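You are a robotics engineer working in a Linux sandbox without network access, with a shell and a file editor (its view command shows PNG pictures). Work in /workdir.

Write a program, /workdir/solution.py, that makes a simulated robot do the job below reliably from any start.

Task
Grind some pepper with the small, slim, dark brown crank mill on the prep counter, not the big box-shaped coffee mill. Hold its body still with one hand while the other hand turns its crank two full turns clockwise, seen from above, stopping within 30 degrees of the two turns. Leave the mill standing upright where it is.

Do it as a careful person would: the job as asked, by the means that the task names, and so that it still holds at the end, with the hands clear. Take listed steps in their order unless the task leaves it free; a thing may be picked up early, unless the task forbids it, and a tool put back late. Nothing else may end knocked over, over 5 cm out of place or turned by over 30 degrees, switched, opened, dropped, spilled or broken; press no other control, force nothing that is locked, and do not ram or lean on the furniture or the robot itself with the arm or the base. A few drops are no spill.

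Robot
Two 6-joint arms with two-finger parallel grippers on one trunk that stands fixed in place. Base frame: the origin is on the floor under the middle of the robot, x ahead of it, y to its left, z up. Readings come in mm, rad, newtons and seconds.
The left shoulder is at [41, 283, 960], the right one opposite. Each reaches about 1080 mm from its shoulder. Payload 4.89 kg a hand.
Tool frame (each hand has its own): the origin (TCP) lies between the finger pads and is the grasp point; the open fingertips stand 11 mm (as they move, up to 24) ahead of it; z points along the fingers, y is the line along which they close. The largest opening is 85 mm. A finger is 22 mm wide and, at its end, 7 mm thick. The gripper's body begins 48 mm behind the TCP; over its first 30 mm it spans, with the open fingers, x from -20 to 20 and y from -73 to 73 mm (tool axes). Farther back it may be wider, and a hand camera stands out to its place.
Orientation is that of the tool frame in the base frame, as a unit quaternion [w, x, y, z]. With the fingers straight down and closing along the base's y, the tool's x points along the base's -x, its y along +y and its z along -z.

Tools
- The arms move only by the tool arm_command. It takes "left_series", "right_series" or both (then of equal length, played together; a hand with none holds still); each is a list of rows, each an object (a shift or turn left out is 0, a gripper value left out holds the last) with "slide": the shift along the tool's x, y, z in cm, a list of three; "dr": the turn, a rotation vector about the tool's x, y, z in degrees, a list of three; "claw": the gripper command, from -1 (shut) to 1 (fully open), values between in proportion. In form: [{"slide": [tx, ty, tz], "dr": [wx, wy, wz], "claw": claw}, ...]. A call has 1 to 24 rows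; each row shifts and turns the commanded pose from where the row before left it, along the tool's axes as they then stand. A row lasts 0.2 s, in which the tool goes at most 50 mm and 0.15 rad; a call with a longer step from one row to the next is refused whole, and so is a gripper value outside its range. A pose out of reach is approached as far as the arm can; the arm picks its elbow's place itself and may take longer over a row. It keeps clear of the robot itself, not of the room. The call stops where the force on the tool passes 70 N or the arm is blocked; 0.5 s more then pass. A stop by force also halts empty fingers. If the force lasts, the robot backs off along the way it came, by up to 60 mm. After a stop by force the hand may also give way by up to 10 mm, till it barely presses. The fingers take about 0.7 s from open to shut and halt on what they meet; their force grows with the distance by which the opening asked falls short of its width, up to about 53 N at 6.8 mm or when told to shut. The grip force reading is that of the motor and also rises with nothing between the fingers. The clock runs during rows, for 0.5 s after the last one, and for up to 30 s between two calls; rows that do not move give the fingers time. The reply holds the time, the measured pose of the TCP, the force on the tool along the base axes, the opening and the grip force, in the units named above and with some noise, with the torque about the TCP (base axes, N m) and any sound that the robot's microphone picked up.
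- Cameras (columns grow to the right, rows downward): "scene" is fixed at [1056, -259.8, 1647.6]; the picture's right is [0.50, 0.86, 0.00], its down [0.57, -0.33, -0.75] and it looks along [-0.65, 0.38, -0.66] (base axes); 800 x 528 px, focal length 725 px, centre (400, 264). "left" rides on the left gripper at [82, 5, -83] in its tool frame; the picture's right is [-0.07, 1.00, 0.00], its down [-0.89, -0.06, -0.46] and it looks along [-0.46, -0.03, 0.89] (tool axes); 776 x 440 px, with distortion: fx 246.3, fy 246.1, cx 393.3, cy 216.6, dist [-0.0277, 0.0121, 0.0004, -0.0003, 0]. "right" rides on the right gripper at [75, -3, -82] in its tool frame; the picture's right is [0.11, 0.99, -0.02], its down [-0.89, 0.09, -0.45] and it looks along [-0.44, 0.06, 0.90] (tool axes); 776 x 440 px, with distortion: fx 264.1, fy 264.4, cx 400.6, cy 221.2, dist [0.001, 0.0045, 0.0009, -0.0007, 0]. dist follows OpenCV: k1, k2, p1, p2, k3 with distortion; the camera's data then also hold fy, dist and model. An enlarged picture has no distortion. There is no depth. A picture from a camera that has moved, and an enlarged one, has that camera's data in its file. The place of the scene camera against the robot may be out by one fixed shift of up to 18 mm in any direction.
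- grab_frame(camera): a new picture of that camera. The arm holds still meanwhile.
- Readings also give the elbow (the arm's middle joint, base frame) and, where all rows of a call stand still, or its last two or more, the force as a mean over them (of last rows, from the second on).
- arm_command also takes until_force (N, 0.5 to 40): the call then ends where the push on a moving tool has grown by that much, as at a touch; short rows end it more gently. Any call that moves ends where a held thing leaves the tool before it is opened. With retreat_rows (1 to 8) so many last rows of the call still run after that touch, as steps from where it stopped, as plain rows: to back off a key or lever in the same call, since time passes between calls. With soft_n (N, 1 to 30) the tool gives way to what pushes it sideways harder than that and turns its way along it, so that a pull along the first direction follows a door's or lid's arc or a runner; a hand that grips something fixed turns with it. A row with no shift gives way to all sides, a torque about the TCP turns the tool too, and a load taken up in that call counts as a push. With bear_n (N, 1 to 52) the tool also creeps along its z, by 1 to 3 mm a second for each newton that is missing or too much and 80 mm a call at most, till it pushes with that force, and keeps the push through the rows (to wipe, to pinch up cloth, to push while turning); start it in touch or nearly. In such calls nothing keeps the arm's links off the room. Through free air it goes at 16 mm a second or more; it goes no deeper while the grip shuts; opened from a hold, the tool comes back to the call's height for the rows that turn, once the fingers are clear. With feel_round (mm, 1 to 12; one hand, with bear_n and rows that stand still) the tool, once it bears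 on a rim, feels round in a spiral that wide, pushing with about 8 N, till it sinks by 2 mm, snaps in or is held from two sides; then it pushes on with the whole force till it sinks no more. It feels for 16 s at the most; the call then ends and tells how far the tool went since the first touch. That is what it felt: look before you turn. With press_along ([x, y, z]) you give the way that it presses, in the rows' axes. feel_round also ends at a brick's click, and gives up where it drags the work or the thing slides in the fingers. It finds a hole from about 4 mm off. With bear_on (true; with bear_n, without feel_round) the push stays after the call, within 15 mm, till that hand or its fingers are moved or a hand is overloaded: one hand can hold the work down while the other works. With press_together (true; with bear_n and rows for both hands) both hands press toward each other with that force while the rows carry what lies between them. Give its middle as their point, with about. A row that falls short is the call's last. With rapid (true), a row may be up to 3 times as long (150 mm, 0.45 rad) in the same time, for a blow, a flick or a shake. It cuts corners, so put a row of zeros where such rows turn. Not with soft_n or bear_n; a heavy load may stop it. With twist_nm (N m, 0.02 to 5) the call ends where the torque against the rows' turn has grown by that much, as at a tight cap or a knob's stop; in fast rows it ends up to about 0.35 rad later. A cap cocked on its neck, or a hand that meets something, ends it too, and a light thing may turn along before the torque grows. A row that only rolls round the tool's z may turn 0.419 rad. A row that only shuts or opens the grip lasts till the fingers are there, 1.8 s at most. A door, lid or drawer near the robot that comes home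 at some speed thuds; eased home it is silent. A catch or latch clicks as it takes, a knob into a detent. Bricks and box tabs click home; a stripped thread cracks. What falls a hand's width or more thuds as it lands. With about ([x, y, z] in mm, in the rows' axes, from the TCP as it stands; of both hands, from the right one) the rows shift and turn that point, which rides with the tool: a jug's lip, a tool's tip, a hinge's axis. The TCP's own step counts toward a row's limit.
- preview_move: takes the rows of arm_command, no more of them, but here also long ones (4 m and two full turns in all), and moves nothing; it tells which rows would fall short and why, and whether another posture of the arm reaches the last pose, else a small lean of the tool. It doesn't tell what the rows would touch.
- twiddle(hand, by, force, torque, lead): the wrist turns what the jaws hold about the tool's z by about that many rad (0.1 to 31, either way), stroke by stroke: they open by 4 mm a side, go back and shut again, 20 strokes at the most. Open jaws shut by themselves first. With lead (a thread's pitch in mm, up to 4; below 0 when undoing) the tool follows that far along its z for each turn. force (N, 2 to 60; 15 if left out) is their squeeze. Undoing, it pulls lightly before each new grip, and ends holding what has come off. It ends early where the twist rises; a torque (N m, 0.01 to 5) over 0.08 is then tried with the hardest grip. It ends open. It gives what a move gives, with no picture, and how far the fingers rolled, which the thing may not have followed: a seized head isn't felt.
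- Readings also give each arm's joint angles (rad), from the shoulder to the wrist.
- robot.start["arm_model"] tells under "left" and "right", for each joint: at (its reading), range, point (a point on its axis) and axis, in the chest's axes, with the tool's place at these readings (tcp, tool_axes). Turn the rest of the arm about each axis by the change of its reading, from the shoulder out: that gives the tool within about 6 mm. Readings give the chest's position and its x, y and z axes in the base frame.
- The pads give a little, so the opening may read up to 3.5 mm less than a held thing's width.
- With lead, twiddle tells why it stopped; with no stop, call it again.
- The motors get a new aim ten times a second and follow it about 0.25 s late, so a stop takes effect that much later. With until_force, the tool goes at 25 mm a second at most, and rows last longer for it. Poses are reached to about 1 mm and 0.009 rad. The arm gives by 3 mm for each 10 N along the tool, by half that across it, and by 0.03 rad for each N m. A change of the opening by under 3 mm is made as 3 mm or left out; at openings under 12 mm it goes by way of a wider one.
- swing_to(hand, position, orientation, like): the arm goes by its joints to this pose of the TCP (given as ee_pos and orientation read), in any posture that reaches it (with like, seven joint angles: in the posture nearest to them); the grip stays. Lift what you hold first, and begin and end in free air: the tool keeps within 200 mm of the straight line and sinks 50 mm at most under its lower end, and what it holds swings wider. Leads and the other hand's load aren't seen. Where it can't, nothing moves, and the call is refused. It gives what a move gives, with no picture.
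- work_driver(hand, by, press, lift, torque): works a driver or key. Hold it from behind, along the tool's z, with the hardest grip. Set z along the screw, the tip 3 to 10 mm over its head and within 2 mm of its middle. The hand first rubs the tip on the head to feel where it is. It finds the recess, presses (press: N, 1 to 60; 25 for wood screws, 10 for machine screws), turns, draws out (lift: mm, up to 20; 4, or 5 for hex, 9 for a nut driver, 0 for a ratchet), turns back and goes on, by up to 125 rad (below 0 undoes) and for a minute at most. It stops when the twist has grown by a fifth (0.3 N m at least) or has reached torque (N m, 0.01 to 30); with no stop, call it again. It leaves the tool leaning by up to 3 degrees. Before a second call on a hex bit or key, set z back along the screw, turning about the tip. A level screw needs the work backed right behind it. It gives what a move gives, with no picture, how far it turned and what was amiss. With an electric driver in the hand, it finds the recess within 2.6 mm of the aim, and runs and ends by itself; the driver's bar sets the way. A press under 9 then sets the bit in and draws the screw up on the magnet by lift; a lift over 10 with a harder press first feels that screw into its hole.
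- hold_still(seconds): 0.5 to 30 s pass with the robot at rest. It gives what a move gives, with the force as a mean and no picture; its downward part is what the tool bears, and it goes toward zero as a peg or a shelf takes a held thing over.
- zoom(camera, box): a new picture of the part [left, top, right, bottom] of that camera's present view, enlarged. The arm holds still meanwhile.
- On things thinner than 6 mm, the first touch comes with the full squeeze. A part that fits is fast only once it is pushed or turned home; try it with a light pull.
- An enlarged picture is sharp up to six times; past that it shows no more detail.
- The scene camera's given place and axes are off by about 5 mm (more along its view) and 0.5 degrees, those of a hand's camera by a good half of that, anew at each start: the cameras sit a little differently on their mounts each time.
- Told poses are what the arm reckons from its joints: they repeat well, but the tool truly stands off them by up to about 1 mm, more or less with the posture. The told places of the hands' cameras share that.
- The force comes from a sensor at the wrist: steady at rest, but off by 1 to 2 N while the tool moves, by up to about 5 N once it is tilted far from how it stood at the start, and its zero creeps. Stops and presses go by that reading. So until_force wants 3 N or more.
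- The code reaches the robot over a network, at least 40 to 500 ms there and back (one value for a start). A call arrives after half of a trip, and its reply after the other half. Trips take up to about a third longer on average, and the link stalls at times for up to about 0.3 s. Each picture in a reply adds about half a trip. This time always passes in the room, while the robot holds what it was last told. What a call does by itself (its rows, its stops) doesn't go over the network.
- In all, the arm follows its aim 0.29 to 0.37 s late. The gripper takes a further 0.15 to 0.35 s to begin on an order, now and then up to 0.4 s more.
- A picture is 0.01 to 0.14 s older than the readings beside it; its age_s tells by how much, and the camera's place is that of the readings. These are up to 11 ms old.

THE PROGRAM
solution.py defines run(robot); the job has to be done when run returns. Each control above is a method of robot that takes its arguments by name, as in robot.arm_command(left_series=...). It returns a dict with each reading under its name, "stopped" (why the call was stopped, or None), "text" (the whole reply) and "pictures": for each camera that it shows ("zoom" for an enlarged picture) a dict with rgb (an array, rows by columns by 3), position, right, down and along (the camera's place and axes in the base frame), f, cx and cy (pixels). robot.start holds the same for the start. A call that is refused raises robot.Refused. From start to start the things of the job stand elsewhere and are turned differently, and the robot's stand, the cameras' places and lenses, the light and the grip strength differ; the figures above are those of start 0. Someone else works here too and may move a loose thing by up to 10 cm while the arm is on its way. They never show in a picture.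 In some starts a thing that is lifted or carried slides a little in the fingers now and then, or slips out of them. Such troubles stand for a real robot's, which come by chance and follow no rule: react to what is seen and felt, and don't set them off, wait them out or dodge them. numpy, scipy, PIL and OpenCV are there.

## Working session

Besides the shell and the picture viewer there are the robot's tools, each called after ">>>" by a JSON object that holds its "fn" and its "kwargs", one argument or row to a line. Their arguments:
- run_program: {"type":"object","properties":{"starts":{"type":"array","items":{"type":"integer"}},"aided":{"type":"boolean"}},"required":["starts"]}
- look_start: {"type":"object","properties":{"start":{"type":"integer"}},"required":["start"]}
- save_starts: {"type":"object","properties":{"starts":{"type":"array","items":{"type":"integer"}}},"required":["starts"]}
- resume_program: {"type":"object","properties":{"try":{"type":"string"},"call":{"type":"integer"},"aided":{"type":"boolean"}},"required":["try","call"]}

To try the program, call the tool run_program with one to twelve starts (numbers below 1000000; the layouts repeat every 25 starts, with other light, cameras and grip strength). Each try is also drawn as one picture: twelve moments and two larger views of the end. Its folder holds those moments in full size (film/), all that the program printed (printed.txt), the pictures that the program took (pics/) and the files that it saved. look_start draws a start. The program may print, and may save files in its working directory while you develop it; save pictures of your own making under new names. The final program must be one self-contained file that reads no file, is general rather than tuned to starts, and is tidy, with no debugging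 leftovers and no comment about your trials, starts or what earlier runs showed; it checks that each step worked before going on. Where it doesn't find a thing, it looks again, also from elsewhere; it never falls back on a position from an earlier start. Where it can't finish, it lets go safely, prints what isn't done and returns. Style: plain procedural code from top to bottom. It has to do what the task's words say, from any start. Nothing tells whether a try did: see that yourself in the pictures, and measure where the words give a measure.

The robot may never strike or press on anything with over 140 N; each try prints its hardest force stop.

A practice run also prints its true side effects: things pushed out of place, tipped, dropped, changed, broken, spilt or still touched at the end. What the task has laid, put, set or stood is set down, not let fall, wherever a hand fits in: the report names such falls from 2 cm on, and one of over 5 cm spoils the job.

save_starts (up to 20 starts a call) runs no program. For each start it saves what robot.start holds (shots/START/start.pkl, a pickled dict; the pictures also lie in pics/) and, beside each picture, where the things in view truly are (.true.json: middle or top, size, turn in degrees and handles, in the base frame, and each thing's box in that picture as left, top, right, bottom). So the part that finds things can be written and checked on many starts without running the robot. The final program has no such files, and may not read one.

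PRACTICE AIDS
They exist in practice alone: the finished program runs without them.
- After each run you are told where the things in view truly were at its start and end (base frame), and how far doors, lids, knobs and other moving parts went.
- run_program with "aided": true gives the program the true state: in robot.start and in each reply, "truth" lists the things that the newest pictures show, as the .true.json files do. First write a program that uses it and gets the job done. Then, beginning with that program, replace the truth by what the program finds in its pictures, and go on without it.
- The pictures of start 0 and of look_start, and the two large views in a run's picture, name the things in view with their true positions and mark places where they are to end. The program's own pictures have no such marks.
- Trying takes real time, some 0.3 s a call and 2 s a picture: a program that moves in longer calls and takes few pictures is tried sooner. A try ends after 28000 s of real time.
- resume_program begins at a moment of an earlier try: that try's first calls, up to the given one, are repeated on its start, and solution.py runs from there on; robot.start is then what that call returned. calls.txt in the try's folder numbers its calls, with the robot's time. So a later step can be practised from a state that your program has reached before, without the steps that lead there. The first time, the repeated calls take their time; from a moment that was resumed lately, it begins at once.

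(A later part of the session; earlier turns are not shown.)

```bash
cd /workdir; python3 -c "
import pickle,numpy as np,cv2,json
ims=[]
for s in range(12):
    d=pickle.load(open(f'shots/{s}/start.pkl','rb'))
    im=cv2.resize(d['pictures']['scene']['rgb'],(600,396)).copy()
    cv2.putText(im,str(s),(10,30),0,1,(255,0,0),2)
    ims.append(im)
    print(s,d['left_ee_pos'],d['right_ee_pos'],d['pictures']['scene']['position'],d['pictures']['scene']['f'],d['pictures']['scene']['rgb'].shape)
    for c in ['scene','left','right']:
        print('   ',c,json.load(open(f'shots/{s}/pics/000_{c}.true.json')))
m=np.vstack([np.hstack(ims[i:i+3]) for i in range(0,12,3)])
cv2.imwrite('m_scene.png',m[:,:,::-1])
"
```

```text
0 [412.3, 235.8, 1258.1] [372.9, -106.8, 1288.2] [1056.  -259.8 1647.6] 725.3 (528, 800, 3)
    scene {'time_s': 0.0, 'things': [{'name': 'crank pepper mill', 'centre': [769.0, 96.0, 1022.0], 'size': [64.0, 64.0, 117.0], 'yaw': -123.0, 'tilt': 0, 'foot_top_z': [964.0, 1081.0], 'box': [524, 394, 606, 513]}, {'name': 'crank pepper mill crank', 'centre': [758.0, 78.0, 1096.0], 'handles': [[740.0, 51.0, 1111.0]], 'moves': 'turns', 'axis': [0.0, 0.0, -1.0], 'pivot': [769.0, 96.0, 1091.0], 'now': -0.0, 'shut_open': [0.0, 360.0], 'box': [509, 379, 599, 434]}]}
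    left {'time_s': 0.0, 'things': [{'name': 'crank pepper mill', 'centre': [769.0, 96.0, 1022.0], 'size': [64.0, 64.0, 117.0], 'yaw': -123.0, 'tilt': 0, 'foot_top_z': [964.0, 1081.0], 'box': [311, 303, 359, 376]}, {'name': 'crank pepper mill crank', 'centre': [758.0, 78.0, 1096.0], 'handles': [[740.0, 51.0, 1111.0]], 'moves': 'turns', 'axis': [0.0, 0.0, -1.0], 'pivot': [769.0, 96.0, 1091.0], 'now': -0.0, 'shut_open': [0.0, 360.0], 'box': [284, 364, 339, 389]}]}
    right {'time_s': 0.0, 'things': [{'name': 'crank pepper mill', 'centre': [769.0, 96.0, 1022.0], 'size': [64.0, 64.0, 117.0], 'yaw': -123.0, 'tilt': 0, 'foot_top_z': [964.0, 1081.0], 'box': [447, 324, 499, 401]}, {'name': 'crank pepper mill crank', 'centre': [758.0, 78.0, 1096.0], 'handles': [[740.0, 51.0, 1111.0]], 'moves': 'turns', 'axis': [0.0, 0.0, -1.0], 'pivot': [769.0, 96.0, 1091.0], 'now': -0.0, 'shut_open': [0.0, 360.0], 'box': [458, 386, 496, 412]}]}
1 [490.7, 271.6, 1218.4] [496.2, -261.1, 1228.0] [ 812.1  466.3 1762. ] 725.3 (528, 800, 3)
    scene {'time_s': 0.0, 'things': [{'name': 'crank pepper mill', 'centre': [872.0, -81.0, 990.0], 'size': [62.0, 62.0, 114.0], 'yaw': 83.0, 'tilt': 0, 'foot_top_z': [933.0, 1047.0], 'box': [184, 328, 251, 420]}, {'name': 'crank pepper mill crank', 'centre': [874.0, -61.0, 1061.0], 'handles': [[878.0, -30.0, 1076.0]], 'moves': 'turns', 'axis': [0.0, 0.0, -1.0], 'pivot': [872.0, -81.0, 1057.0], 'now': 0.0, 'shut_open': [0.0, 360.0], 'box': [189, 328, 225, 382]}]}
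    left {'time_s': 0.0, 'things': [{'name': 'crank pepper mill', 'centre': [872.0, -81.0, 990.0], 'size': [62.0, 62.0, 114.0], 'yaw': 83.0, 'tilt': 0, 'foot_top_z': [933.0, 1047.0], 'box': [220, 323, 253, 347]}, {'name': 'crank pepper mill crank', 'centre': [874.0, -61.0, 1061.0], 'handles': [[878.0, -30.0, 1076.0]], 'moves': 'turns', 'axis': [0.0, 0.0, -1.0], 'pivot': [872.0, -81.0, 1057.0], 'now': 0.0, 'shut_open': [0.0, 360.0], 'box': [217, 403, 234, 421]}]}
    right {'time_s': 0.0, 'things': [{'name': 'crank pepper mill', 'centre': [872.0, -81.0, 990.0], 'size': [62.0, 62.0, 114.0], 'yaw': 83.0, 'tilt': 0, 'foot_top_z': [933.0, 1047.0], 'box': [435, 366, 498, 456]}, {'name': 'crank pepper mill crank', 'centre': [874.0, -61.0, 1061.0], 'handles': [[878.0, -30.0, 1076.0]], 'moves': 'turns', 'axis': [0.0, 0.0, -1.0], 'pivot': [872.0, -81.0, 1057.0], 'now': 0.0, 'shut_open': [0.0, 360.0], 'box': [466, 438, 508, 461]}]}
2 [487.0, 444.2, 1171.0] [387.9, -18.6, 1212.7] [ 751.2  529.3 1574.6] 703.7 (528, 800, 3)
    scene {'time_s': 0.0, 'things': [{'name': 'crank pepper mill', 'centre': [394.0, 115.0, 915.0], 'size': [57.0, 57.0, 105.0], 'yaw': 170.0, 'tilt': 0, 'foot_top_z': [863.0, 968.0], 'box': [302, 336, 366, 430]}, {'name': 'crank pepper mill crank', 'centre': [375.0, 118.0, 981.0], 'handles': [[347.0, 123.0, 995.0]], 'moves': 'turns', 'axis': [0.0, 0.0, -1.0], 'pivot': [394.0, 115.0, 978.0], 'now': -0.0, 'shut_open': [0.0, 360.0], 'box': [313, 302, 370, 358]}, {'name': 'spice jar cap', 'centre': [651.0, 330.0, 956.0], 'size': [41.0, 41.0, 17.0], 'yaw': -72.0, 'tilt': 0, 'foot_top_z': [948.0, 965.0]}, {'name': 'spice jar', 'centre': [651.0, 330.0, 912.0], 'size': [44.0, 44.0, 99.0], 'yaw': -72.0, 'tilt': 0, 'foot_top_z': [863.0, 961.0]}, {'name': 'bowl', 'centre': [696.0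, 428.0, 888.0], 'size': [121.0, 118.0, 51.0], 'yaw': -90.0, 'tilt': 0, 'foot_top_z': [863.0, 914.0]}, {'name': 'rice jar lid', 'centre': [703.0, 239.0, 963.0], 'size': [89.0, 89.0, 15.0], 'yaw': -106.0, 'tilt': 0, 'foot_top_z': [956.0, 971.0]}, {'name': 'crank pepper mill drawer', 'centre': [395.0, 121.0, 875.0], 'handles': [[401.0, 152.0, 878.0]], 'moves': 'slides', 'axis': [0.17, 0.99, 0.0], 'now': 0.0, 'shut_open': [0.0, 38.0], 'box': [330, 398, 360, 421]}, {'name': 'dough ball', 'centre': [706.0, 565.0, 883.0], 'size': [38.0, 38.0, 31.0], 'yaw': -90.0, 'tilt': 0, 'foot_top_z': [867.0, 898.0]}, {'name': 'spice jar cap', 'centre': [795.0, 351.0, 956.0], 'size': [41.0, 41.0, 17.0], 'yaw': -71.0, 'tilt': 0, 'foot_top_z': [948.0, 965.0]}, {'name': 'side plate', 'centre': [707.0, 586.0, 874.0], 'size': [153.0, 153.0, 21.0], 'yaw': -90.0, 'tilt': 0, 'foot_top_z': [863.0, 884.0]}, {'name': 'dough ball', 'centre': [707.0, 606.0, 883.0], 'size': [38.0, 38.0, 31.0], 'yaw': -90.0, 'tilt': 0, 'foot_top_z': [867.0, 898.0]}, {'name': 'rice jar', 'centre': [703.0, 239.0, 915.0], 'size': [77.0, 75.0, 105.0], 'yaw': -106.0, 'tilt': 0, 'foot_top_z': [863.0, 968.0]}, {'name': 'banana piece', 'centre': [627.0, -31.0, 875.0], 'size': [30.0, 30.0, 16.0], 'yaw': -101.0, 'tilt': 0, 'foot_top_z': [867.0, 883.0], 'box': [90, 436, 120, 465]}, {'name': 'spice jar', 'centre': [795.0, 351.0, 912.0], 'size': [44.0, 44.0, 99.0], 'yaw': -71.0, 'tilt': 0, 'foot_top_z': [863.0, 961.0]}, {'name': 'lentil jar lid', 'centre': [708.0, 90.0, 963.0], 'size': [89.0, 89.0, 15.0], 'yaw': -48.0, 'tilt': 0, 'foot_top_z': [956.0, 971.0], 'box': [18, 478, 123, 528]}, {'name': 'banana piece', 'centre': [650.0, 8.0, 875.0], 'size': [30.0, 30.0, 16.0], 'yaw': -121.0, 'tilt': 0, 'foot_top_z': [867.0, 883.0], 'box': [92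, 469, 121, 492]}]}
    left {'time_s': 0.0, 'things': [{'name': 'crank pepper mill', 'centre': [394.0, 115.0, 915.0], 'size': [57.0, 57.0, 105.0], 'yaw': 170.0, 'tilt': 0, 'foot_top_z': [863.0, 968.0], 'box': [-2, 23, 151, 100]}, {'name': 'crank pepper mill crank', 'centre': [375.0, 118.0, 981.0], 'handles': [[347.0, 123.0, 995.0]], 'moves': 'turns', 'axis': [0.0, 0.0, -1.0], 'pivot': [394.0, 115.0, 978.0], 'now': -0.0, 'shut_open': [0.0, 360.0], 'box': [-7, 14, 42, 87]}, {'name': 'spice jar cap', 'centre': [651.0, 330.0, 956.0], 'size': [41.0, 41.0, 17.0], 'yaw': -72.0, 'tilt': 0, 'foot_top_z': [948.0, 965.0], 'box': [287, 273, 322, 306]}, {'name': 'spice jar', 'centre': [651.0, 330.0, 912.0], 'size': [44.0, 44.0, 99.0], 'yaw': -72.0, 'tilt': 0, 'foot_top_z': [863.0, 961.0], 'box': [292, 239, 335, 288]}, {'name': 'bowl', 'centre': [696.0, 428.0, 888.0], 'size': [121.0, 118.0, 51.0], 'yaw': -90.0, 'tilt': 0, 'foot_top_z': [863.0, 914.0], 'box': [341, 254, 422, 324]}, {'name': 'rice jar lid', 'centre': [703.0, 239.0, 963.0], 'size': [89.0, 89.0, 15.0], 'yaw': -106.0, 'tilt': 0, 'foot_top_z': [956.0, 971.0], 'box': [204, 293, 238, 330]}, {'name': 'crank pepper mill drawer', 'centre': [395.0, 121.0, 875.0], 'handles': [[401.0, 152.0, 878.0]], 'moves': 'slides', 'axis': [0.17, 0.99, 0.0], 'now': 0.0, 'shut_open': [0.0, 38.0], 'box': [121, 47, 151, 91]}, {'name': 'dough ball', 'centre': [706.0, 565.0, 883.0], 'size': [38.0, 38.0, 31.0], 'yaw': -90.0, 'tilt': 0, 'foot_top_z': [867.0, 898.0], 'box': [457, 276, 481, 299]}, {'name': 'spice jar cap', 'centre': [795.0, 351.0, 956.0], 'size': [41.0, 41.0, 17.0], 'yaw': -71.0, 'tilt': 0, 'foot_top_z': [948.0, 965.0], 'box': [317, 351, 346, 379]}, {'name': 'side plate', 'centre': [707.0, 586.0, 874.0], 'size': [153.0, 153.0, 21.0], 'yaw':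 -90.0, 'tilt': 0, 'foot_top_z': [863.0, 884.0], 'box': [433, 245, 529, 323]}, {'name': 'dough ball', 'centre': [707.0, 606.0, 883.0], 'size': [38.0, 38.0, 31.0], 'yaw': -90.0, 'tilt': 0, 'foot_top_z': [867.0, 898.0], 'box': [482, 275, 506, 299]}, {'name': 'rice jar', 'centre': [703.0, 239.0, 915.0], 'size': [77.0, 75.0, 105.0], 'yaw': -106.0, 'tilt': 0, 'foot_top_z': [863.0, 968.0], 'box': [226, 259, 291, 295]}, {'name': 'banana piece', 'centre': [627.0, -31.0, 875.0], 'size': [30.0, 30.0, 16.0], 'yaw': -101.0, 'tilt': 0, 'foot_top_z': [867.0, 883.0], 'box': [70, 230, 99, 251]}, {'name': 'spice jar', 'centre': [795.0, 351.0, 912.0], 'size': [44.0, 44.0, 99.0], 'yaw': -71.0, 'tilt': 0, 'foot_top_z': [863.0, 961.0], 'box': [319, 312, 354, 360]}, {'name': 'lentil jar lid', 'centre': [708.0, 90.0, 963.0], 'size': [89.0, 89.0, 15.0], 'yaw': -48.0, 'tilt': 0, 'foot_top_z': [956.0, 971.0], 'box': [98, 294, 174, 351]}, {'name': 'banana piece', 'centre': [650.0, 8.0, 875.0], 'size': [30.0, 30.0, 16.0], 'yaw': -121.0, 'tilt': 0, 'foot_top_z': [867.0, 883.0], 'box': [102, 242, 129, 264]}]}
    right {'time_s': 0.0, 'things': [{'name': 'crank pepper mill', 'centre': [394.0, 115.0, 915.0], 'size': [57.0, 57.0, 105.0], 'yaw': 170.0, 'tilt': 0, 'foot_top_z': [863.0, 968.0], 'box': [414, 138, 473, 187]}, {'name': 'crank pepper mill crank', 'centre': [375.0, 118.0, 981.0], 'handles': [[347.0, 123.0, 995.0]], 'moves': 'turns', 'axis': [0.0, 0.0, -1.0], 'pivot': [394.0, 115.0, 978.0], 'now': -0.0, 'shut_open': [0.0, 360.0], 'box': [442, 128, 485, 184]}, {'name': 'spice jar cap', 'centre': [651.0, 330.0, 956.0], 'size': [41.0, 41.0, 17.0], 'yaw': -72.0, 'tilt': 0, 'foot_top_z': [948.0, 965.0], 'box': [536, 282, 565, 305]}, {'name': 'spice jar', 'centre': [651.0, 330.0, 912.0], 'size': [44.0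, 44.0, 99.0], 'yaw': -72.0, 'tilt': 0, 'foot_top_z': [863.0, 961.0], 'box': [511, 257, 555, 296]}, {'name': 'bowl', 'centre': [696.0, 428.0, 888.0], 'size': [121.0, 118.0, 51.0], 'yaw': -90.0, 'tilt': 0, 'foot_top_z': [863.0, 914.0], 'box': [546, 264, 605, 314]}, {'name': 'rice jar lid', 'centre': [703.0, 239.0, 963.0], 'size': [89.0, 89.0, 15.0], 'yaw': -106.0, 'tilt': 0, 'foot_top_z': [956.0, 971.0]}, {'name': 'crank pepper mill drawer', 'centre': [395.0, 121.0, 875.0], 'handles': [[401.0, 152.0, 878.0]], 'moves': 'slides', 'axis': [0.17, 0.99, 0.0], 'now': 0.0, 'shut_open': [0.0, 38.0]}, {'name': 'dough ball', 'centre': [706.0, 565.0, 883.0], 'size': [38.0, 38.0, 31.0], 'yaw': -90.0, 'tilt': 0, 'foot_top_z': [867.0, 898.0], 'box': [609, 274, 633, 290]}, {'name': 'spice jar cap', 'centre': [795.0, 351.0, 956.0], 'size': [41.0, 41.0, 17.0], 'yaw': -71.0, 'tilt': 0, 'foot_top_z': [948.0, 965.0]}, {'name': 'side plate', 'centre': [707.0, 586.0, 874.0], 'size': [153.0, 153.0, 21.0], 'yaw': -90.0, 'tilt': 0, 'foot_top_z': [863.0, 884.0], 'box': [596, 253, 666, 308]}, {'name': 'dough ball', 'centre': [707.0, 606.0, 883.0], 'size': [38.0, 38.0, 31.0], 'yaw': -90.0, 'tilt': 0, 'foot_top_z': [867.0, 898.0], 'box': [628, 273, 651, 290]}, {'name': 'rice jar', 'centre': [703.0, 239.0, 915.0], 'size': [77.0, 75.0, 105.0], 'yaw': -106.0, 'tilt': 0, 'foot_top_z': [863.0, 968.0]}, {'name': 'banana piece', 'centre': [627.0, -31.0, 875.0], 'size': [30.0, 30.0, 16.0], 'yaw': -101.0, 'tilt': 0, 'foot_top_z': [867.0, 883.0], 'box': [353, 264, 367, 279]}, {'name': 'spice jar', 'centre': [795.0, 351.0, 912.0], 'size': [44.0, 44.0, 99.0], 'yaw': -71.0, 'tilt': 0, 'foot_top_z': [863.0, 961.0]}, {'name': 'lentil jar lid', 'centre': [708.0, 90.0, 963.0], 'size': [89.0, 89.0, 15.0], 'yaw': -48.0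, 'tilt': 0, 'foot_top_z': [956.0, 971.0], 'box': [402, 308, 450, 349]}, {'name': 'banana piece', 'centre': [650.0, 8.0, 875.0], 'size': [30.0, 30.0, 16.0], 'yaw': -121.0, 'tilt': 0, 'foot_top_z': [867.0, 883.0], 'box': [371, 271, 386, 286]}]}
3 [361.3, 541.3, 1185.2] [384.2, 53.8, 1212.7] [1112.1  -73.6 1680.2] 725.3 (528, 800, 3)
    scene {'time_s': 0.0, 'things': [{'name': 'crank pepper mill', 'centre': [359.0, 154.0, 929.0], 'size': [58.0, 58.0, 107.0], 'yaw': 64.0, 'tilt': 0, 'foot_top_z': [876.0, 983.0], 'box': [322, 347, 365, 421]}, {'name': 'crank pepper mill crank', 'centre': [368.0, 172.0, 996.0], 'handles': [[380.0, 198.0, 1010.0]], 'moves': 'turns', 'axis': [0.0, 0.0, -1.0], 'pivot': [359.0, 154.0, 992.0], 'now': -0.0, 'shut_open': [0.0, 360.0], 'box': [327, 331, 381, 362]}, {'name': 'crank pepper mill drawer', 'centre': [364.0, 152.0, 888.0], 'handles': [[393.0, 137.0, 891.0]], 'moves': 'slides', 'axis': [0.9, -0.44, 0.0], 'now': 0.0, 'shut_open': [0.0, 39.0], 'box': [327, 407, 358, 423]}, {'name': 'lentil jar lid', 'centre': [633.0, 133.0, 978.0], 'size': [90.0, 90.0, 16.0], 'yaw': -91.0, 'tilt': 0, 'foot_top_z': [970.0, 985.0], 'box': [363, 474, 444, 528]}, {'name': 'spice jar cap', 'centre': [583.0, 326.0, 971.0], 'size': [42.0, 42.0, 18.0], 'yaw': -40.0, 'tilt': 0, 'foot_top_z': [963.0, 980.0], 'box': [508, 416, 542, 449]}, {'name': 'lentil jar', 'centre': [633.0, 133.0, 929.0], 'size': [78.0, 77.0, 107.0], 'yaw': -91.0, 'tilt': 0, 'foot_top_z': [876.0, 983.0]}, {'name': 'rice jar lid', 'centre': [658.0, 238.0, 978.0], 'size': [90.0, 90.0, 16.0], 'yaw': -96.0, 'tilt': 0, 'foot_top_z': [970.0, 985.0], 'box': [455, 461, 535, 528]}, {'name': 'spice jar', 'centre': [583.0, 326.0, 926.0], 'size': [45.0, 45.0, 101.0], 'yaw': -40.0, 'tilt': 0, 'foot_top_z': [876.0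, 977.0], 'box': [503, 437, 540, 487]}, {'name': 'banana piece', 'centre': [637.0, 36.0, 888.0], 'size': [31.0, 31.0, 18.0], 'yaw': -85.0, 'tilt': 0, 'foot_top_z': [879.0, 897.0]}, {'name': 'bowl', 'centre': [638.0, 425.0, 901.0], 'size': [125.0, 122.0, 51.0], 'yaw': -91.0, 'tilt': 0, 'foot_top_z': [876.0, 926.0], 'box': [560, 426, 658, 511]}, {'name': 'banana piece', 'centre': [641.0, -11.0, 888.0], 'size': [31.0, 31.0, 18.0], 'yaw': -65.0, 'tilt': 0, 'foot_top_z': [879.0, 897.0]}, {'name': 'kitchen timer minute button', 'centre': [541.0, -175.0, 896.0], 'handles': [[541.0, -175.0, 898.0]], 'moves': 'slides', 'axis': [0.0, 0.0, -1.0], 'now': -0.0, 'shut_open': [0.0, 3.0]}, {'name': 'drinking glass', 'centre': [643.0, 721.0, 924.0], 'size': [70.0, 67.0, 97.0], 'yaw': -91.0, 'tilt': 0, 'foot_top_z': [876.0, 973.0], 'box': [749, 359, 800, 439]}, {'name': 'berry tray', 'centre': [660.0, 14.0, 888.0], 'size': [109.0, 95.0, 24.0], 'yaw': -85.0, 'tilt': 0, 'foot_top_z': [876.0, 900.0]}, {'name': 'kitchen timer second button', 'centre': [536.0, -201.0, 896.0], 'handles': [[536.0, -201.0, 898.0]], 'moves': 'slides', 'axis': [0.0, 0.0, -1.0], 'now': -0.0, 'shut_open': [0.0, 3.0]}, {'name': 'mango piece', 'centre': [680.0, 39.0, 890.0], 'size': [25.0, 23.0, 21.0], 'yaw': -45.0, 'tilt': 0, 'foot_top_z': [879.0, 900.0]}]}
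    left {'time_s': 0.0, 'things': [{'name': 'crank pepper mill', 'centre': [359.0, 154.0, 929.0], 'size': [58.0, 58.0, 107.0], 'yaw': 64.0, 'tilt': 0, 'foot_top_z': [876.0, 983.0], 'box': [-8, 133, 147, 207]}, {'name': 'crank pepper mill crank', 'centre': [368.0, 172.0, 996.0], 'handles': [[380.0, 198.0, 1010.0]], 'moves': 'turns', 'axis': [0.0, 0.0, -1.0], 'pivot': [359.0, 154.0, 992.0], 'now': -0.0, 'shut_open': [0.0, 360.0], 'box': [-12, 170, 86, 221]}, {'name': 'crank pepper mill drawer', 'centre': [364.0, 152.0, 888.0], 'handles': [[393.0, 137.0, 891.0]], 'moves': 'slides', 'axis': [0.9, -0.44, 0.0], 'now': 0.0, 'shut_open': [0.0, 39.0], 'box': [111, 186, 122, 191]}, {'name': 'lentil jar lid', 'centre': [633.0, 133.0, 978.0], 'size': [90.0, 90.0, 16.0], 'yaw': -91.0, 'tilt': 0, 'foot_top_z': [970.0, 985.0], 'box': [119, 310, 188, 348]}, {'name': 'spice jar cap', 'centre': [583.0, 326.0, 971.0], 'size': [42.0, 42.0, 18.0], 'yaw': -40.0, 'tilt': 0, 'foot_top_z': [963.0, 980.0]}, {'name': 'lentil jar', 'centre': [633.0, 133.0, 929.0], 'size': [78.0, 77.0, 107.0], 'yaw': -91.0, 'tilt': 0, 'foot_top_z': [876.0, 983.0], 'box': [141, 275, 212, 329]}, {'name': 'rice jar lid', 'centre': [658.0, 238.0, 978.0], 'size': [90.0, 90.0, 16.0], 'yaw': -96.0, 'tilt': 0, 'foot_top_z': [970.0, 985.0], 'box': [192, 312, 227, 337]}, {'name': 'spice jar', 'centre': [583.0, 326.0, 926.0], 'size': [45.0, 45.0, 101.0], 'yaw': -40.0, 'tilt': 0, 'foot_top_z': [876.0, 977.0], 'box': [263, 253, 270, 261]}, {'name': 'banana piece', 'centre': [637.0, 36.0, 888.0], 'size': [31.0, 31.0, 18.0], 'yaw': -85.0, 'tilt': 0, 'foot_top_z': [879.0, 897.0], 'box': [130, 292, 154, 308]}, {'name': 'bowl', 'centre': [638.0, 425.0, 901.0], 'size': [125.0, 122.0, 51.0], 'yaw': -91.0, 'tilt': 0, 'foot_top_z': [876.0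, 926.0], 'box': [295, 261, 357, 313]}, {'name': 'banana piece', 'centre': [641.0, -11.0, 888.0], 'size': [31.0, 31.0, 18.0], 'yaw': -65.0, 'tilt': 0, 'foot_top_z': [879.0, 897.0], 'box': [107, 296, 131, 313]}, {'name': 'kitchen timer minute button', 'centre': [541.0, -175.0, 896.0], 'handles': [[541.0, -175.0, 898.0]], 'moves': 'slides', 'axis': [0.0, 0.0, -1.0], 'now': -0.0, 'shut_open': [0.0, 3.0], 'box': [-46, 280, -21, 291]}, {'name': 'drinking glass', 'centre': [643.0, 721.0, 924.0], 'size': [70.0, 67.0, 97.0], 'yaw': -91.0, 'tilt': 0, 'foot_top_z': [876.0, 973.0], 'box': [450, 252, 486, 308]}, {'name': 'berry tray', 'centre': [660.0, 14.0, 888.0], 'size': [109.0, 95.0, 24.0], 'yaw': -85.0, 'tilt': 0, 'foot_top_z': [876.0, 900.0], 'box': [90, 286, 177, 328]}, {'name': 'kitchen timer second button', 'centre': [536.0, -201.0, 896.0], 'handles': [[536.0, -201.0, 898.0]], 'moves': 'slides', 'axis': [0.0, 0.0, -1.0], 'now': -0.0, 'shut_open': [0.0, 3.0]}, {'name': 'mango piece', 'centre': [680.0, 39.0, 890.0], 'size': [25.0, 23.0, 21.0], 'yaw': -45.0, 'tilt': 0, 'foot_top_z': [879.0, 900.0], 'box': [150, 306, 164, 312]}]}
< truncated lines 16-39 >
...k pepper mill', 'centre': [697.0, -26.0, 998.0], 'size': [63.0, 63.0, 116.0], 'yaw': 47.0, 'tilt': 0, 'foot_top_z': [940.0, 1055.0], 'box': [237, 292, 300, 371]}, {'name': 'crank pepper mill crank', 'centre': [712.0, -11.0, 1070.0], 'handles': [[733.0, 12.0, 1085.0]], 'moves': 'turns', 'axis': [0.0, 0.0, -1.0], 'pivot': [697.0, -26.0, 1066.0], 'now': -0.0, 'shut_open': [0.0, 360.0], 'box': [239, 352, 284, 404]}]}
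    right {'time_s': 0.0, 'things': [{'name': 'crank pepper mill', 'centre': [697.0, -26.0, 998.0], 'size': [63.0, 63.0, 116.0], 'yaw': 47.0, 'tilt': 0, 'foot_top_z': [940.0, 1055.0], 'box': [435, 316, 494, 401]}, {'name': 'crank pepper mill crank', 'centre': [712.0, -11.0, 1070.0], 'handles': [[733.0, 12.0, 1085.0]], 'moves': 'turns', 'axis': [0.0, 0.0, -1.0], 'pivot': [697.0, -26.0, 1066.0], 'now': -0.0, 'shut_open': [0.0, 360.0], 'box': [461, 381, 515, 436]}]}
10 [378.9, 478.3, 1229.1] [386.7, 33.5, 1216.5] [ 892.8  -31.  1460.1] 725.3 (528, 800, 3)
    scene {'time_s': 0.0, 'things': [{'name': 'crank pepper mill', 'centre': [481.0, 258.0, 911.0], 'size': [58.0, 58.0, 106.0], 'yaw': 88.0, 'tilt': 0, 'foot_top_z': [858.0, 964.0], 'box': [420, 398, 497, 483]}, {'name': 'crank pepper mill crank', 'centre': [482.0, 277.0, 977.0], 'handles': [[483.0, 306.0, 991.0]], 'moves': 'turns', 'axis': [0.0, 0.0, -1.0], 'pivot': [481.0, 258.0, 973.0], 'now': -0.0, 'shut_open': [0.0, 360.0], 'box': [442, 363, 517, 426]}, {'name': 'spice jar cap', 'centre': [536.0, 402.0, 950.0], 'size': [40.0, 40.0, 17.0], 'yaw': -73.0, 'tilt': 0, 'foot_top_z': [942.0, 958.0], 'box': [593, 389, 638, 430]}, {'name': 'lentil jar lid', 'centre': [580.0, 202.0, 959.0], 'size': [90.0, 90.0, 15.0], 'yaw': -66.0, 'tilt': 0, 'foot_top_z': [951.0, 967.0], 'box': [412, 468, 524, 528]}, {'name': 'spice jar', 'centre': [536.0, 402.0, 906.0], 'size': [43.0, 43.0, 97.0], 'yaw': -73.0, 'tilt': 0, 'foot_top_z': [858.0, 955.0], 'box': [587, 412, 634, 450]}, {'name': 'rice jar lid', 'centre': [596.0, 320.0, 959.0], 'size': [90.0, 90.0, 15.0], 'yaw': -84.0, 'tilt': 0, 'foot_top_z': [951.0, 967.0], 'box': [538, 433, 648, 526]}, {'name': 'bowl', 'centre': [576.0, 507.0, 884.0], 'size': [122.0, 119.0, 52.0], 'yaw': -84.0,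 'tilt': 0, 'foot_top_z': [858.0, 910.0], 'box': [652, 388, 778, 490]}, {'name': 'lentil jar', 'centre': [580.0, 202.0, 911.0], 'size': [77.0, 76.0, 106.0], 'yaw': -66.0, 'tilt': 0, 'foot_top_z': [858.0, 964.0]}, {'name': 'banana piece', 'centre': [596.0, 102.0, 870.0], 'size': [29.0, 29.0, 17.0], 'yaw': -69.0, 'tilt': 0, 'foot_top_z': [862.0, 878.0]}, {'name': 'banana piece', 'centre': [611.0, 62.0, 870.0], 'size': [29.0, 29.0, 17.0], 'yaw': -49.0, 'tilt': 0, 'foot_top_z': [862.0, 878.0]}, {'name': 'rice jar', 'centre': [596.0, 320.0, 911.0], 'size': [77.0, 76.0, 106.0], 'yaw': -84.0, 'tilt': 0, 'foot_top_z': [858.0, 964.0], 'box': [538, 492, 630, 528]}, {'name': 'crank pepper mill drawer', 'centre': [487.0, 258.0, 870.0], 'handles': [[519.0, 256.0, 873.0]], 'moves': 'slides', 'axis': [1.0, -0.04, 0.0], 'now': 0.0, 'shut_open': [0.0, 39.0]}, {'name': 'spice jar cap', 'centre': [682.0, 363.0, 950.0], 'size': [40.0, 40.0, 17.0], 'yaw': -107.0, 'tilt': 0, 'foot_top_z': [942.0, 958.0], 'box': [677, 513, 726, 528]}, {'name': 'berry tray', 'centre': [624.0, 90.0, 870.0], 'size': [99.0, 94.0, 24.0], 'yaw': -69.0, 'tilt': 0, 'foot_top_z': [858.0, 882.0]}, {'name': 'kitchen timer minute button', 'centre': [591.0, -143.0, 878.0], 'handles': [[591.0, -143.0, 880.0]], 'moves': 'slides', 'axis': [0.0, 0.0, -1.0], 'now': -0.0, 'shut_open': [0.0, 3.0]}, {'name': 'mango piece', 'centre': [636.0, 118.0, 872.0], 'size': [25.0, 23.0, 20.0], 'yaw': -29.0, 'tilt': 0, 'foot_top_z': [862.0, 881.0]}]}
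    left {'time_s': 0.0, 'things': [{'name': 'crank pepper mill', 'centre': [481.0, 258.0, 911.0], 'size': [58.0, 58.0, 106.0], 'yaw': 88.0, 'tilt': 0, 'foot_top_z': [858.0, 964.0], 'box': [253, 222, 315, 280]}, {'name': 'crank pepper mill crank', 'centre': [482.0, 277.0, 977.0], 'handles': [[483.0, 306.0, 991.0]], 'moves': 'turns', 'axis': [0.0, 0.0, -1.0], 'pivot': [481.0, 258.0, 973.0], 'now': -0.0, 'shut_open': [0.0, 360.0], 'box': [255, 255, 305, 283]}, {'name': 'spice jar cap', 'centre': [536.0, 402.0, 950.0], 'size': [40.0, 40.0, 17.0], 'yaw': -73.0, 'tilt': 0, 'foot_top_z': [942.0, 958.0], 'box': [359, 272, 386, 299]}, {'name': 'lentil jar lid', 'centre': [580.0, 202.0, 959.0], 'size': [90.0, 90.0, 15.0], 'yaw': -66.0, 'tilt': 0, 'foot_top_z': [951.0, 967.0], 'box': [224, 293, 284, 343]}, {'name': 'spice jar', 'centre': [536.0, 402.0, 906.0], 'size': [43.0, 43.0, 97.0], 'yaw': -73.0, 'tilt': 0, 'foot_top_z': [858.0, 955.0], 'box': [362, 249, 390, 282]}, {'name': 'rice jar lid', 'centre': [596.0, 320.0, 959.0], 'size': [90.0, 90.0, 15.0], 'yaw': -84.0, 'tilt': 0, 'foot_top_z': [951.0, 967.0], 'box': [301, 297, 356, 347]}, {'name': 'bowl', 'centre': [576.0, 507.0, 884.0], 'size': [122.0, 119.0, 52.0], 'yaw': -84.0, 'tilt': 0, 'foot_top_z': [858.0, 910.0], 'box': [403, 254, 473, 317]}, {'name': 'lentil jar', 'centre': [580.0, 202.0, 911.0], 'size': [77.0, 76.0, 106.0], 'yaw': -66.0, 'tilt': 0, 'foot_top_z': [858.0, 964.0], 'box': [246, 277, 300, 317]}, {'name': 'banana piece', 'centre': [596.0, 102.0, 870.0], 'size': [29.0, 29.0, 17.0], 'yaw': -69.0, 'tilt': 0, 'foot_top_z': [862.0, 878.0], 'box': [222, 291, 240, 305]}, {'name': 'banana piece', 'centre': [611.0, 62.0, 870.0], 'size': [29.0, 29.0, 17.0], 'yaw': -49.0, 'tilt': 0, 'foot_top_z': [862.0, 878.0], 'box': [205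, 298, 224, 314]}, {'name': 'rice jar', 'centre': [596.0, 320.0, 911.0], 'size': [77.0, 76.0, 106.0], 'yaw': -84.0, 'tilt': 0, 'foot_top_z': [858.0, 964.0], 'box': [313, 272, 360, 313]}, {'name': 'crank pepper mill drawer', 'centre': [487.0, 258.0, 870.0], 'handles': [[519.0, 256.0, 873.0]], 'moves': 'slides', 'axis': [1.0, -0.04, 0.0], 'now': 0.0, 'shut_open': [0.0, 39.0]}, {'name': 'spice jar cap', 'centre': [682.0, 363.0, 950.0], 'size': [40.0, 40.0, 17.0], 'yaw': -107.0, 'tilt': 0, 'foot_top_z': [942.0, 958.0], 'box': [350, 345, 373, 369]}, {'name': 'berry tray', 'centre': [624.0, 90.0, 870.0], 'size': [99.0, 94.0, 24.0], 'yaw': -69.0, 'tilt': 0, 'foot_top_z': [858.0, 882.0], 'box': [194, 283, 247, 337]}, {'name': 'kitchen timer minute button', 'centre': [591.0, -143.0, 878.0], 'handles': [[591.0, -143.0, 880.0]], 'moves': 'slides', 'axis': [0.0, 0.0, -1.0], 'now': -0.0, 'shut_open': [0.0, 3.0], 'box': [104, 301, 119, 310]}, {'name': 'mango piece', 'centre': [636.0, 118.0, 872.0], 'size': [25.0, 23.0, 20.0], 'yaw': -29.0, 'tilt': 0, 'foot_top_z': [862.0, 881.0]}]}
    right {'time_s': 0.0, 'things': [{'name': 'crank pepper mill', 'centre': [481.0, 258.0, 911.0], 'size': [58.0, 58.0, 106.0], 'yaw': 88.0, 'tilt': 0, 'foot_top_z': [858.0, 964.0], 'box': [503, 191, 573, 247]}, {'name': 'crank pepper mill crank', 'centre': [482.0, 277.0, 977.0], 'handles': [[483.0, 306.0, 991.0]], 'moves': 'turns', 'axis': [0.0, 0.0, -1.0], 'pivot': [481.0, 258.0, 973.0], 'now': -0.0, 'shut_open': [0.0, 360.0], 'box': [541, 220, 615, 250]}, {'name': 'spice jar cap', 'centre': [536.0, 402.0, 950.0], 'size': [40.0, 40.0, 17.0], 'yaw': -73.0, 'tilt': 0, 'foot_top_z': [942.0, 958.0], 'box': [620, 243, 657, 270]}, {'name': 'lentil jar lid', 'centre': [580.0, 202.0, 959.0], 'size': [90.0, 90.0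, 15.0], 'yaw': -66.0, 'tilt': 0, 'foot_top_z': [951.0, 967.0], 'box': [474, 258, 534, 305]}, {'name': 'spice jar', 'centre': [536.0, 402.0, 906.0], 'size': [43.0, 43.0, 97.0], 'yaw': -73.0, 'tilt': 0, 'foot_top_z': [858.0, 955.0], 'box': [585, 221, 642, 262]}, {'name': 'rice jar lid', 'centre': [596.0, 320.0, 959.0], 'size': [90.0, 90.0, 15.0], 'yaw': -84.0, 'tilt': 0, 'foot_top_z': [951.0, 967.0], 'box': [544, 266, 610, 316]}, {'name': 'bowl', 'centre': [576.0, 507.0, 884.0], 'size': [122.0, 119.0, 52.0], 'yaw': -84.0, 'tilt': 0, 'foot_top_z': [858.0, 910.0], 'box': [627, 229, 713, 292]}, {'name': 'lentil jar', 'centre': [580.0, 202.0, 911.0], 'size': [77.0, 76.0, 106.0], 'yaw': -66.0, 'tilt': 0, 'foot_top_z': [858.0, 964.0], 'box': [465, 236, 515, 278]}, {'name': 'banana piece', 'centre': [596.0, 102.0, 870.0], 'size': [29.0, 29.0, 17.0], 'yaw': -69.0, 'tilt': 0, 'foot_top_z': [862.0, 878.0], 'box': [428, 255, 443, 271]}, {'name': 'banana piece', 'centre': [611.0, 62.0, 870.0], 'size': [29.0, 29.0, 17.0], 'yaw': -49.0, 'tilt': 0, 'foot_top_z': [862.0, 878.0], 'box': [408, 262, 423, 277]}, {'name': 'rice jar', 'centre': [596.0, 320.0, 911.0], 'size': [77.0, 76.0, 106.0], 'yaw': -84.0, 'tilt': 0, 'foot_top_z': [858.0, 964.0], 'box': [524, 245, 585, 291]}, {'name': 'crank pepper mill drawer', 'centre': [487.0, 258.0, 870.0], 'handles': [[519.0, 256.0, 873.0]], 'moves': 'slides', 'axis': [1.0, -0.04, 0.0], 'now': 0.0, 'shut_open': [0.0, 39.0], 'box': [517, 227, 524, 231]}, {'name': 'spice jar cap', 'centre': [682.0, 363.0, 950.0], 'size': [40.0, 40.0, 17.0], 'yaw': -107.0, 'tilt': 0, 'foot_top_z': [942.0, 958.0], 'box': [570, 314, 600, 338]}, {'name': 'berry tray', 'centre': [624.0, 90.0, 870.0], 'size': [99.0, 94.0, 24.0], 'yaw': -69.0, 'tilt': 0, 'foot_top_z': [858.0, 882.0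], 'box': [400, 248, 458, 300]}, {'name': 'kitchen timer minute button', 'centre': [591.0, -143.0, 878.0], 'handles': [[591.0, -143.0, 880.0]], 'moves': 'slides', 'axis': [0.0, 0.0, -1.0], 'now': -0.0, 'shut_open': [0.0, 3.0], 'box': [308, 260, 321, 269]}, {'name': 'mango piece', 'centre': [636.0, 118.0, 872.0], 'size': [25.0, 23.0, 20.0], 'yaw': -29.0, 'tilt': 0, 'foot_top_z': [862.0, 881.0], 'box': [434, 272, 450, 287]}]}
11 [361.4, 141.1, 1296.3] [372.4, -109.2, 1243.0] [ 848.3  -76.5 1669.1] 609.3 (528, 800, 3)
    scene {'time_s': 0.0, 'things': [{'name': 'crank pepper mill', 'centre': [582.0, 37.0, 994.0], 'size': [63.0, 63.0, 116.0], 'yaw': -164.0, 'tilt': 0, 'foot_top_z': [936.0, 1052.0], 'box': [421, 407, 494, 506]}, {'name': 'crank pepper mill crank', 'centre': [562.0, 31.0, 1066.0], 'handles': [[532.0, 23.0, 1081.0]], 'moves': 'turns', 'axis': [0.0, 0.0, -1.0], 'pivot': [582.0, 37.0, 1062.0], 'now': -0.0, 'shut_open': [0.0, 360.0], 'box': [431, 367, 483, 448]}, {'name': 'crank pepper mill drawer', 'centre': [581.0, 43.0, 949.0], 'handles': [[571.0, 77.0, 953.0]], 'moves': 'slides', 'axis': [-0.27, 0.96, 0.0], 'now': 0.0, 'shut_open': [0.0, 42.0], 'box': [483, 446, 491, 458]}, {'name': 'rice jar lid', 'centre': [706.0, 199.0, 1046.0], 'size': [98.0, 98.0, 17.0], 'yaw': -103.0, 'tilt': 0, 'foot_top_z': [1038.0, 1055.0], 'box': [599, 466, 707, 528]}, {'name': 'kitchen timer minute button', 'centre': [673.0, -246.0, 958.0], 'handles': [[673.0, -246.0, 960.0]], 'moves': 'slides', 'axis': [0.0, 0.0, -1.0], 'now': -0.0, 'shut_open': [0.0, 3.0]}]}
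    left {'time_s': 0.0, 'things': [{'name': 'crank pepper mill', 'centre': [582.0, 37.0, 994.0], 'size': [63.0, 63.0, 116.0], 'yaw': -164.0, 'tilt': 0, 'foot_top_z': [936.0, 1052.0], 'box': [310, 251, 372, 334]}, {'name': 'crank pepper mill crank', 'centre': [562.0, 31.0, 1066.0], 'handles': [[532.0, 23.0, 1081.0]], 'moves': 'turns', 'axis': [0.0, 0.0, -1.0], 'pivot': [582.0, 37.0, 1062.0], 'now': -0.0, 'shut_open': [0.0, 360.0], 'box': [300, 290, 346, 337]}, {'name': 'crank pepper mill drawer', 'centre': [581.0, 43.0, 949.0], 'handles': [[571.0, 77.0, 953.0]], 'moves': 'slides', 'axis': [-0.27, 0.96, 0.0], 'now': 0.0, 'shut_open': [0.0, 42.0], 'box': [358, 260, 375, 286]}, {'name': 'rice jar lid', 'centre': [706.0, 199.0, 1046.0], 'size': [98.0, 98.0, 17.0], 'yaw': -103.0, 'tilt': 0, 'foot_top_z': [1038.0, 1055.0], 'box': [413, 358, 479, 411]}, {'name': 'kitchen timer minute button', 'centre': [673.0, -246.0, 958.0], 'handles': [[673.0, -246.0, 960.0]], 'moves': 'slides', 'axis': [0.0, 0.0, -1.0], 'now': -0.0, 'shut_open': [0.0, 3.0], 'box': [183, 306, 199, 320]}]}
    right {'time_s': 0.0, 'things': [{'name': 'crank pepper mill', 'centre': [582.0, 37.0, 994.0], 'size': [63.0, 63.0, 116.0], 'yaw': -164.0, 'tilt': 0, 'foot_top_z': [936.0, 1052.0], 'box': [399, 245, 437, 317]}, {'name': 'crank pepper mill crank', 'centre': [562.0, 31.0, 1066.0], 'handles': [[532.0, 23.0, 1081.0]], 'moves': 'turns', 'axis': [0.0, 0.0, -1.0], 'pivot': [582.0, 37.0, 1062.0], 'now': -0.0, 'shut_open': [0.0, 360.0], 'box': [421, 304, 427, 318]}, {'name': 'crank pepper mill drawer', 'centre': [581.0, 43.0, 949.0], 'handles': [[571.0, 77.0, 953.0]], 'moves': 'slides', 'axis': [-0.27, 0.96, 0.0], 'now': 0.0, 'shut_open': [0.0, 42.0]}, {'name': 'rice jar lid', 'centre': [706.0, 199.0, 1046.0], 'size':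 [98.0, 98.0, 17.0], 'yaw': -103.0, 'tilt': 0, 'foot_top_z': [1038.0, 1055.0], 'box': [507, 331, 534, 345]}, {'name': 'kitchen timer minute button', 'centre': [673.0, -246.0, 958.0], 'handles': [[673.0, -246.0, 960.0]], 'moves': 'slides', 'axis': [0.0, 0.0, -1.0], 'now': -0.0, 'shut_open': [0.0, 3.0], 'box': [263, 295, 279, 306]}]}
```

```bash
cd /workdir; ls; ls shots
```

```text
m_scene.png
pics
shots
start0
0
1
10
11
2
3
4
5
6
7
8
9
```

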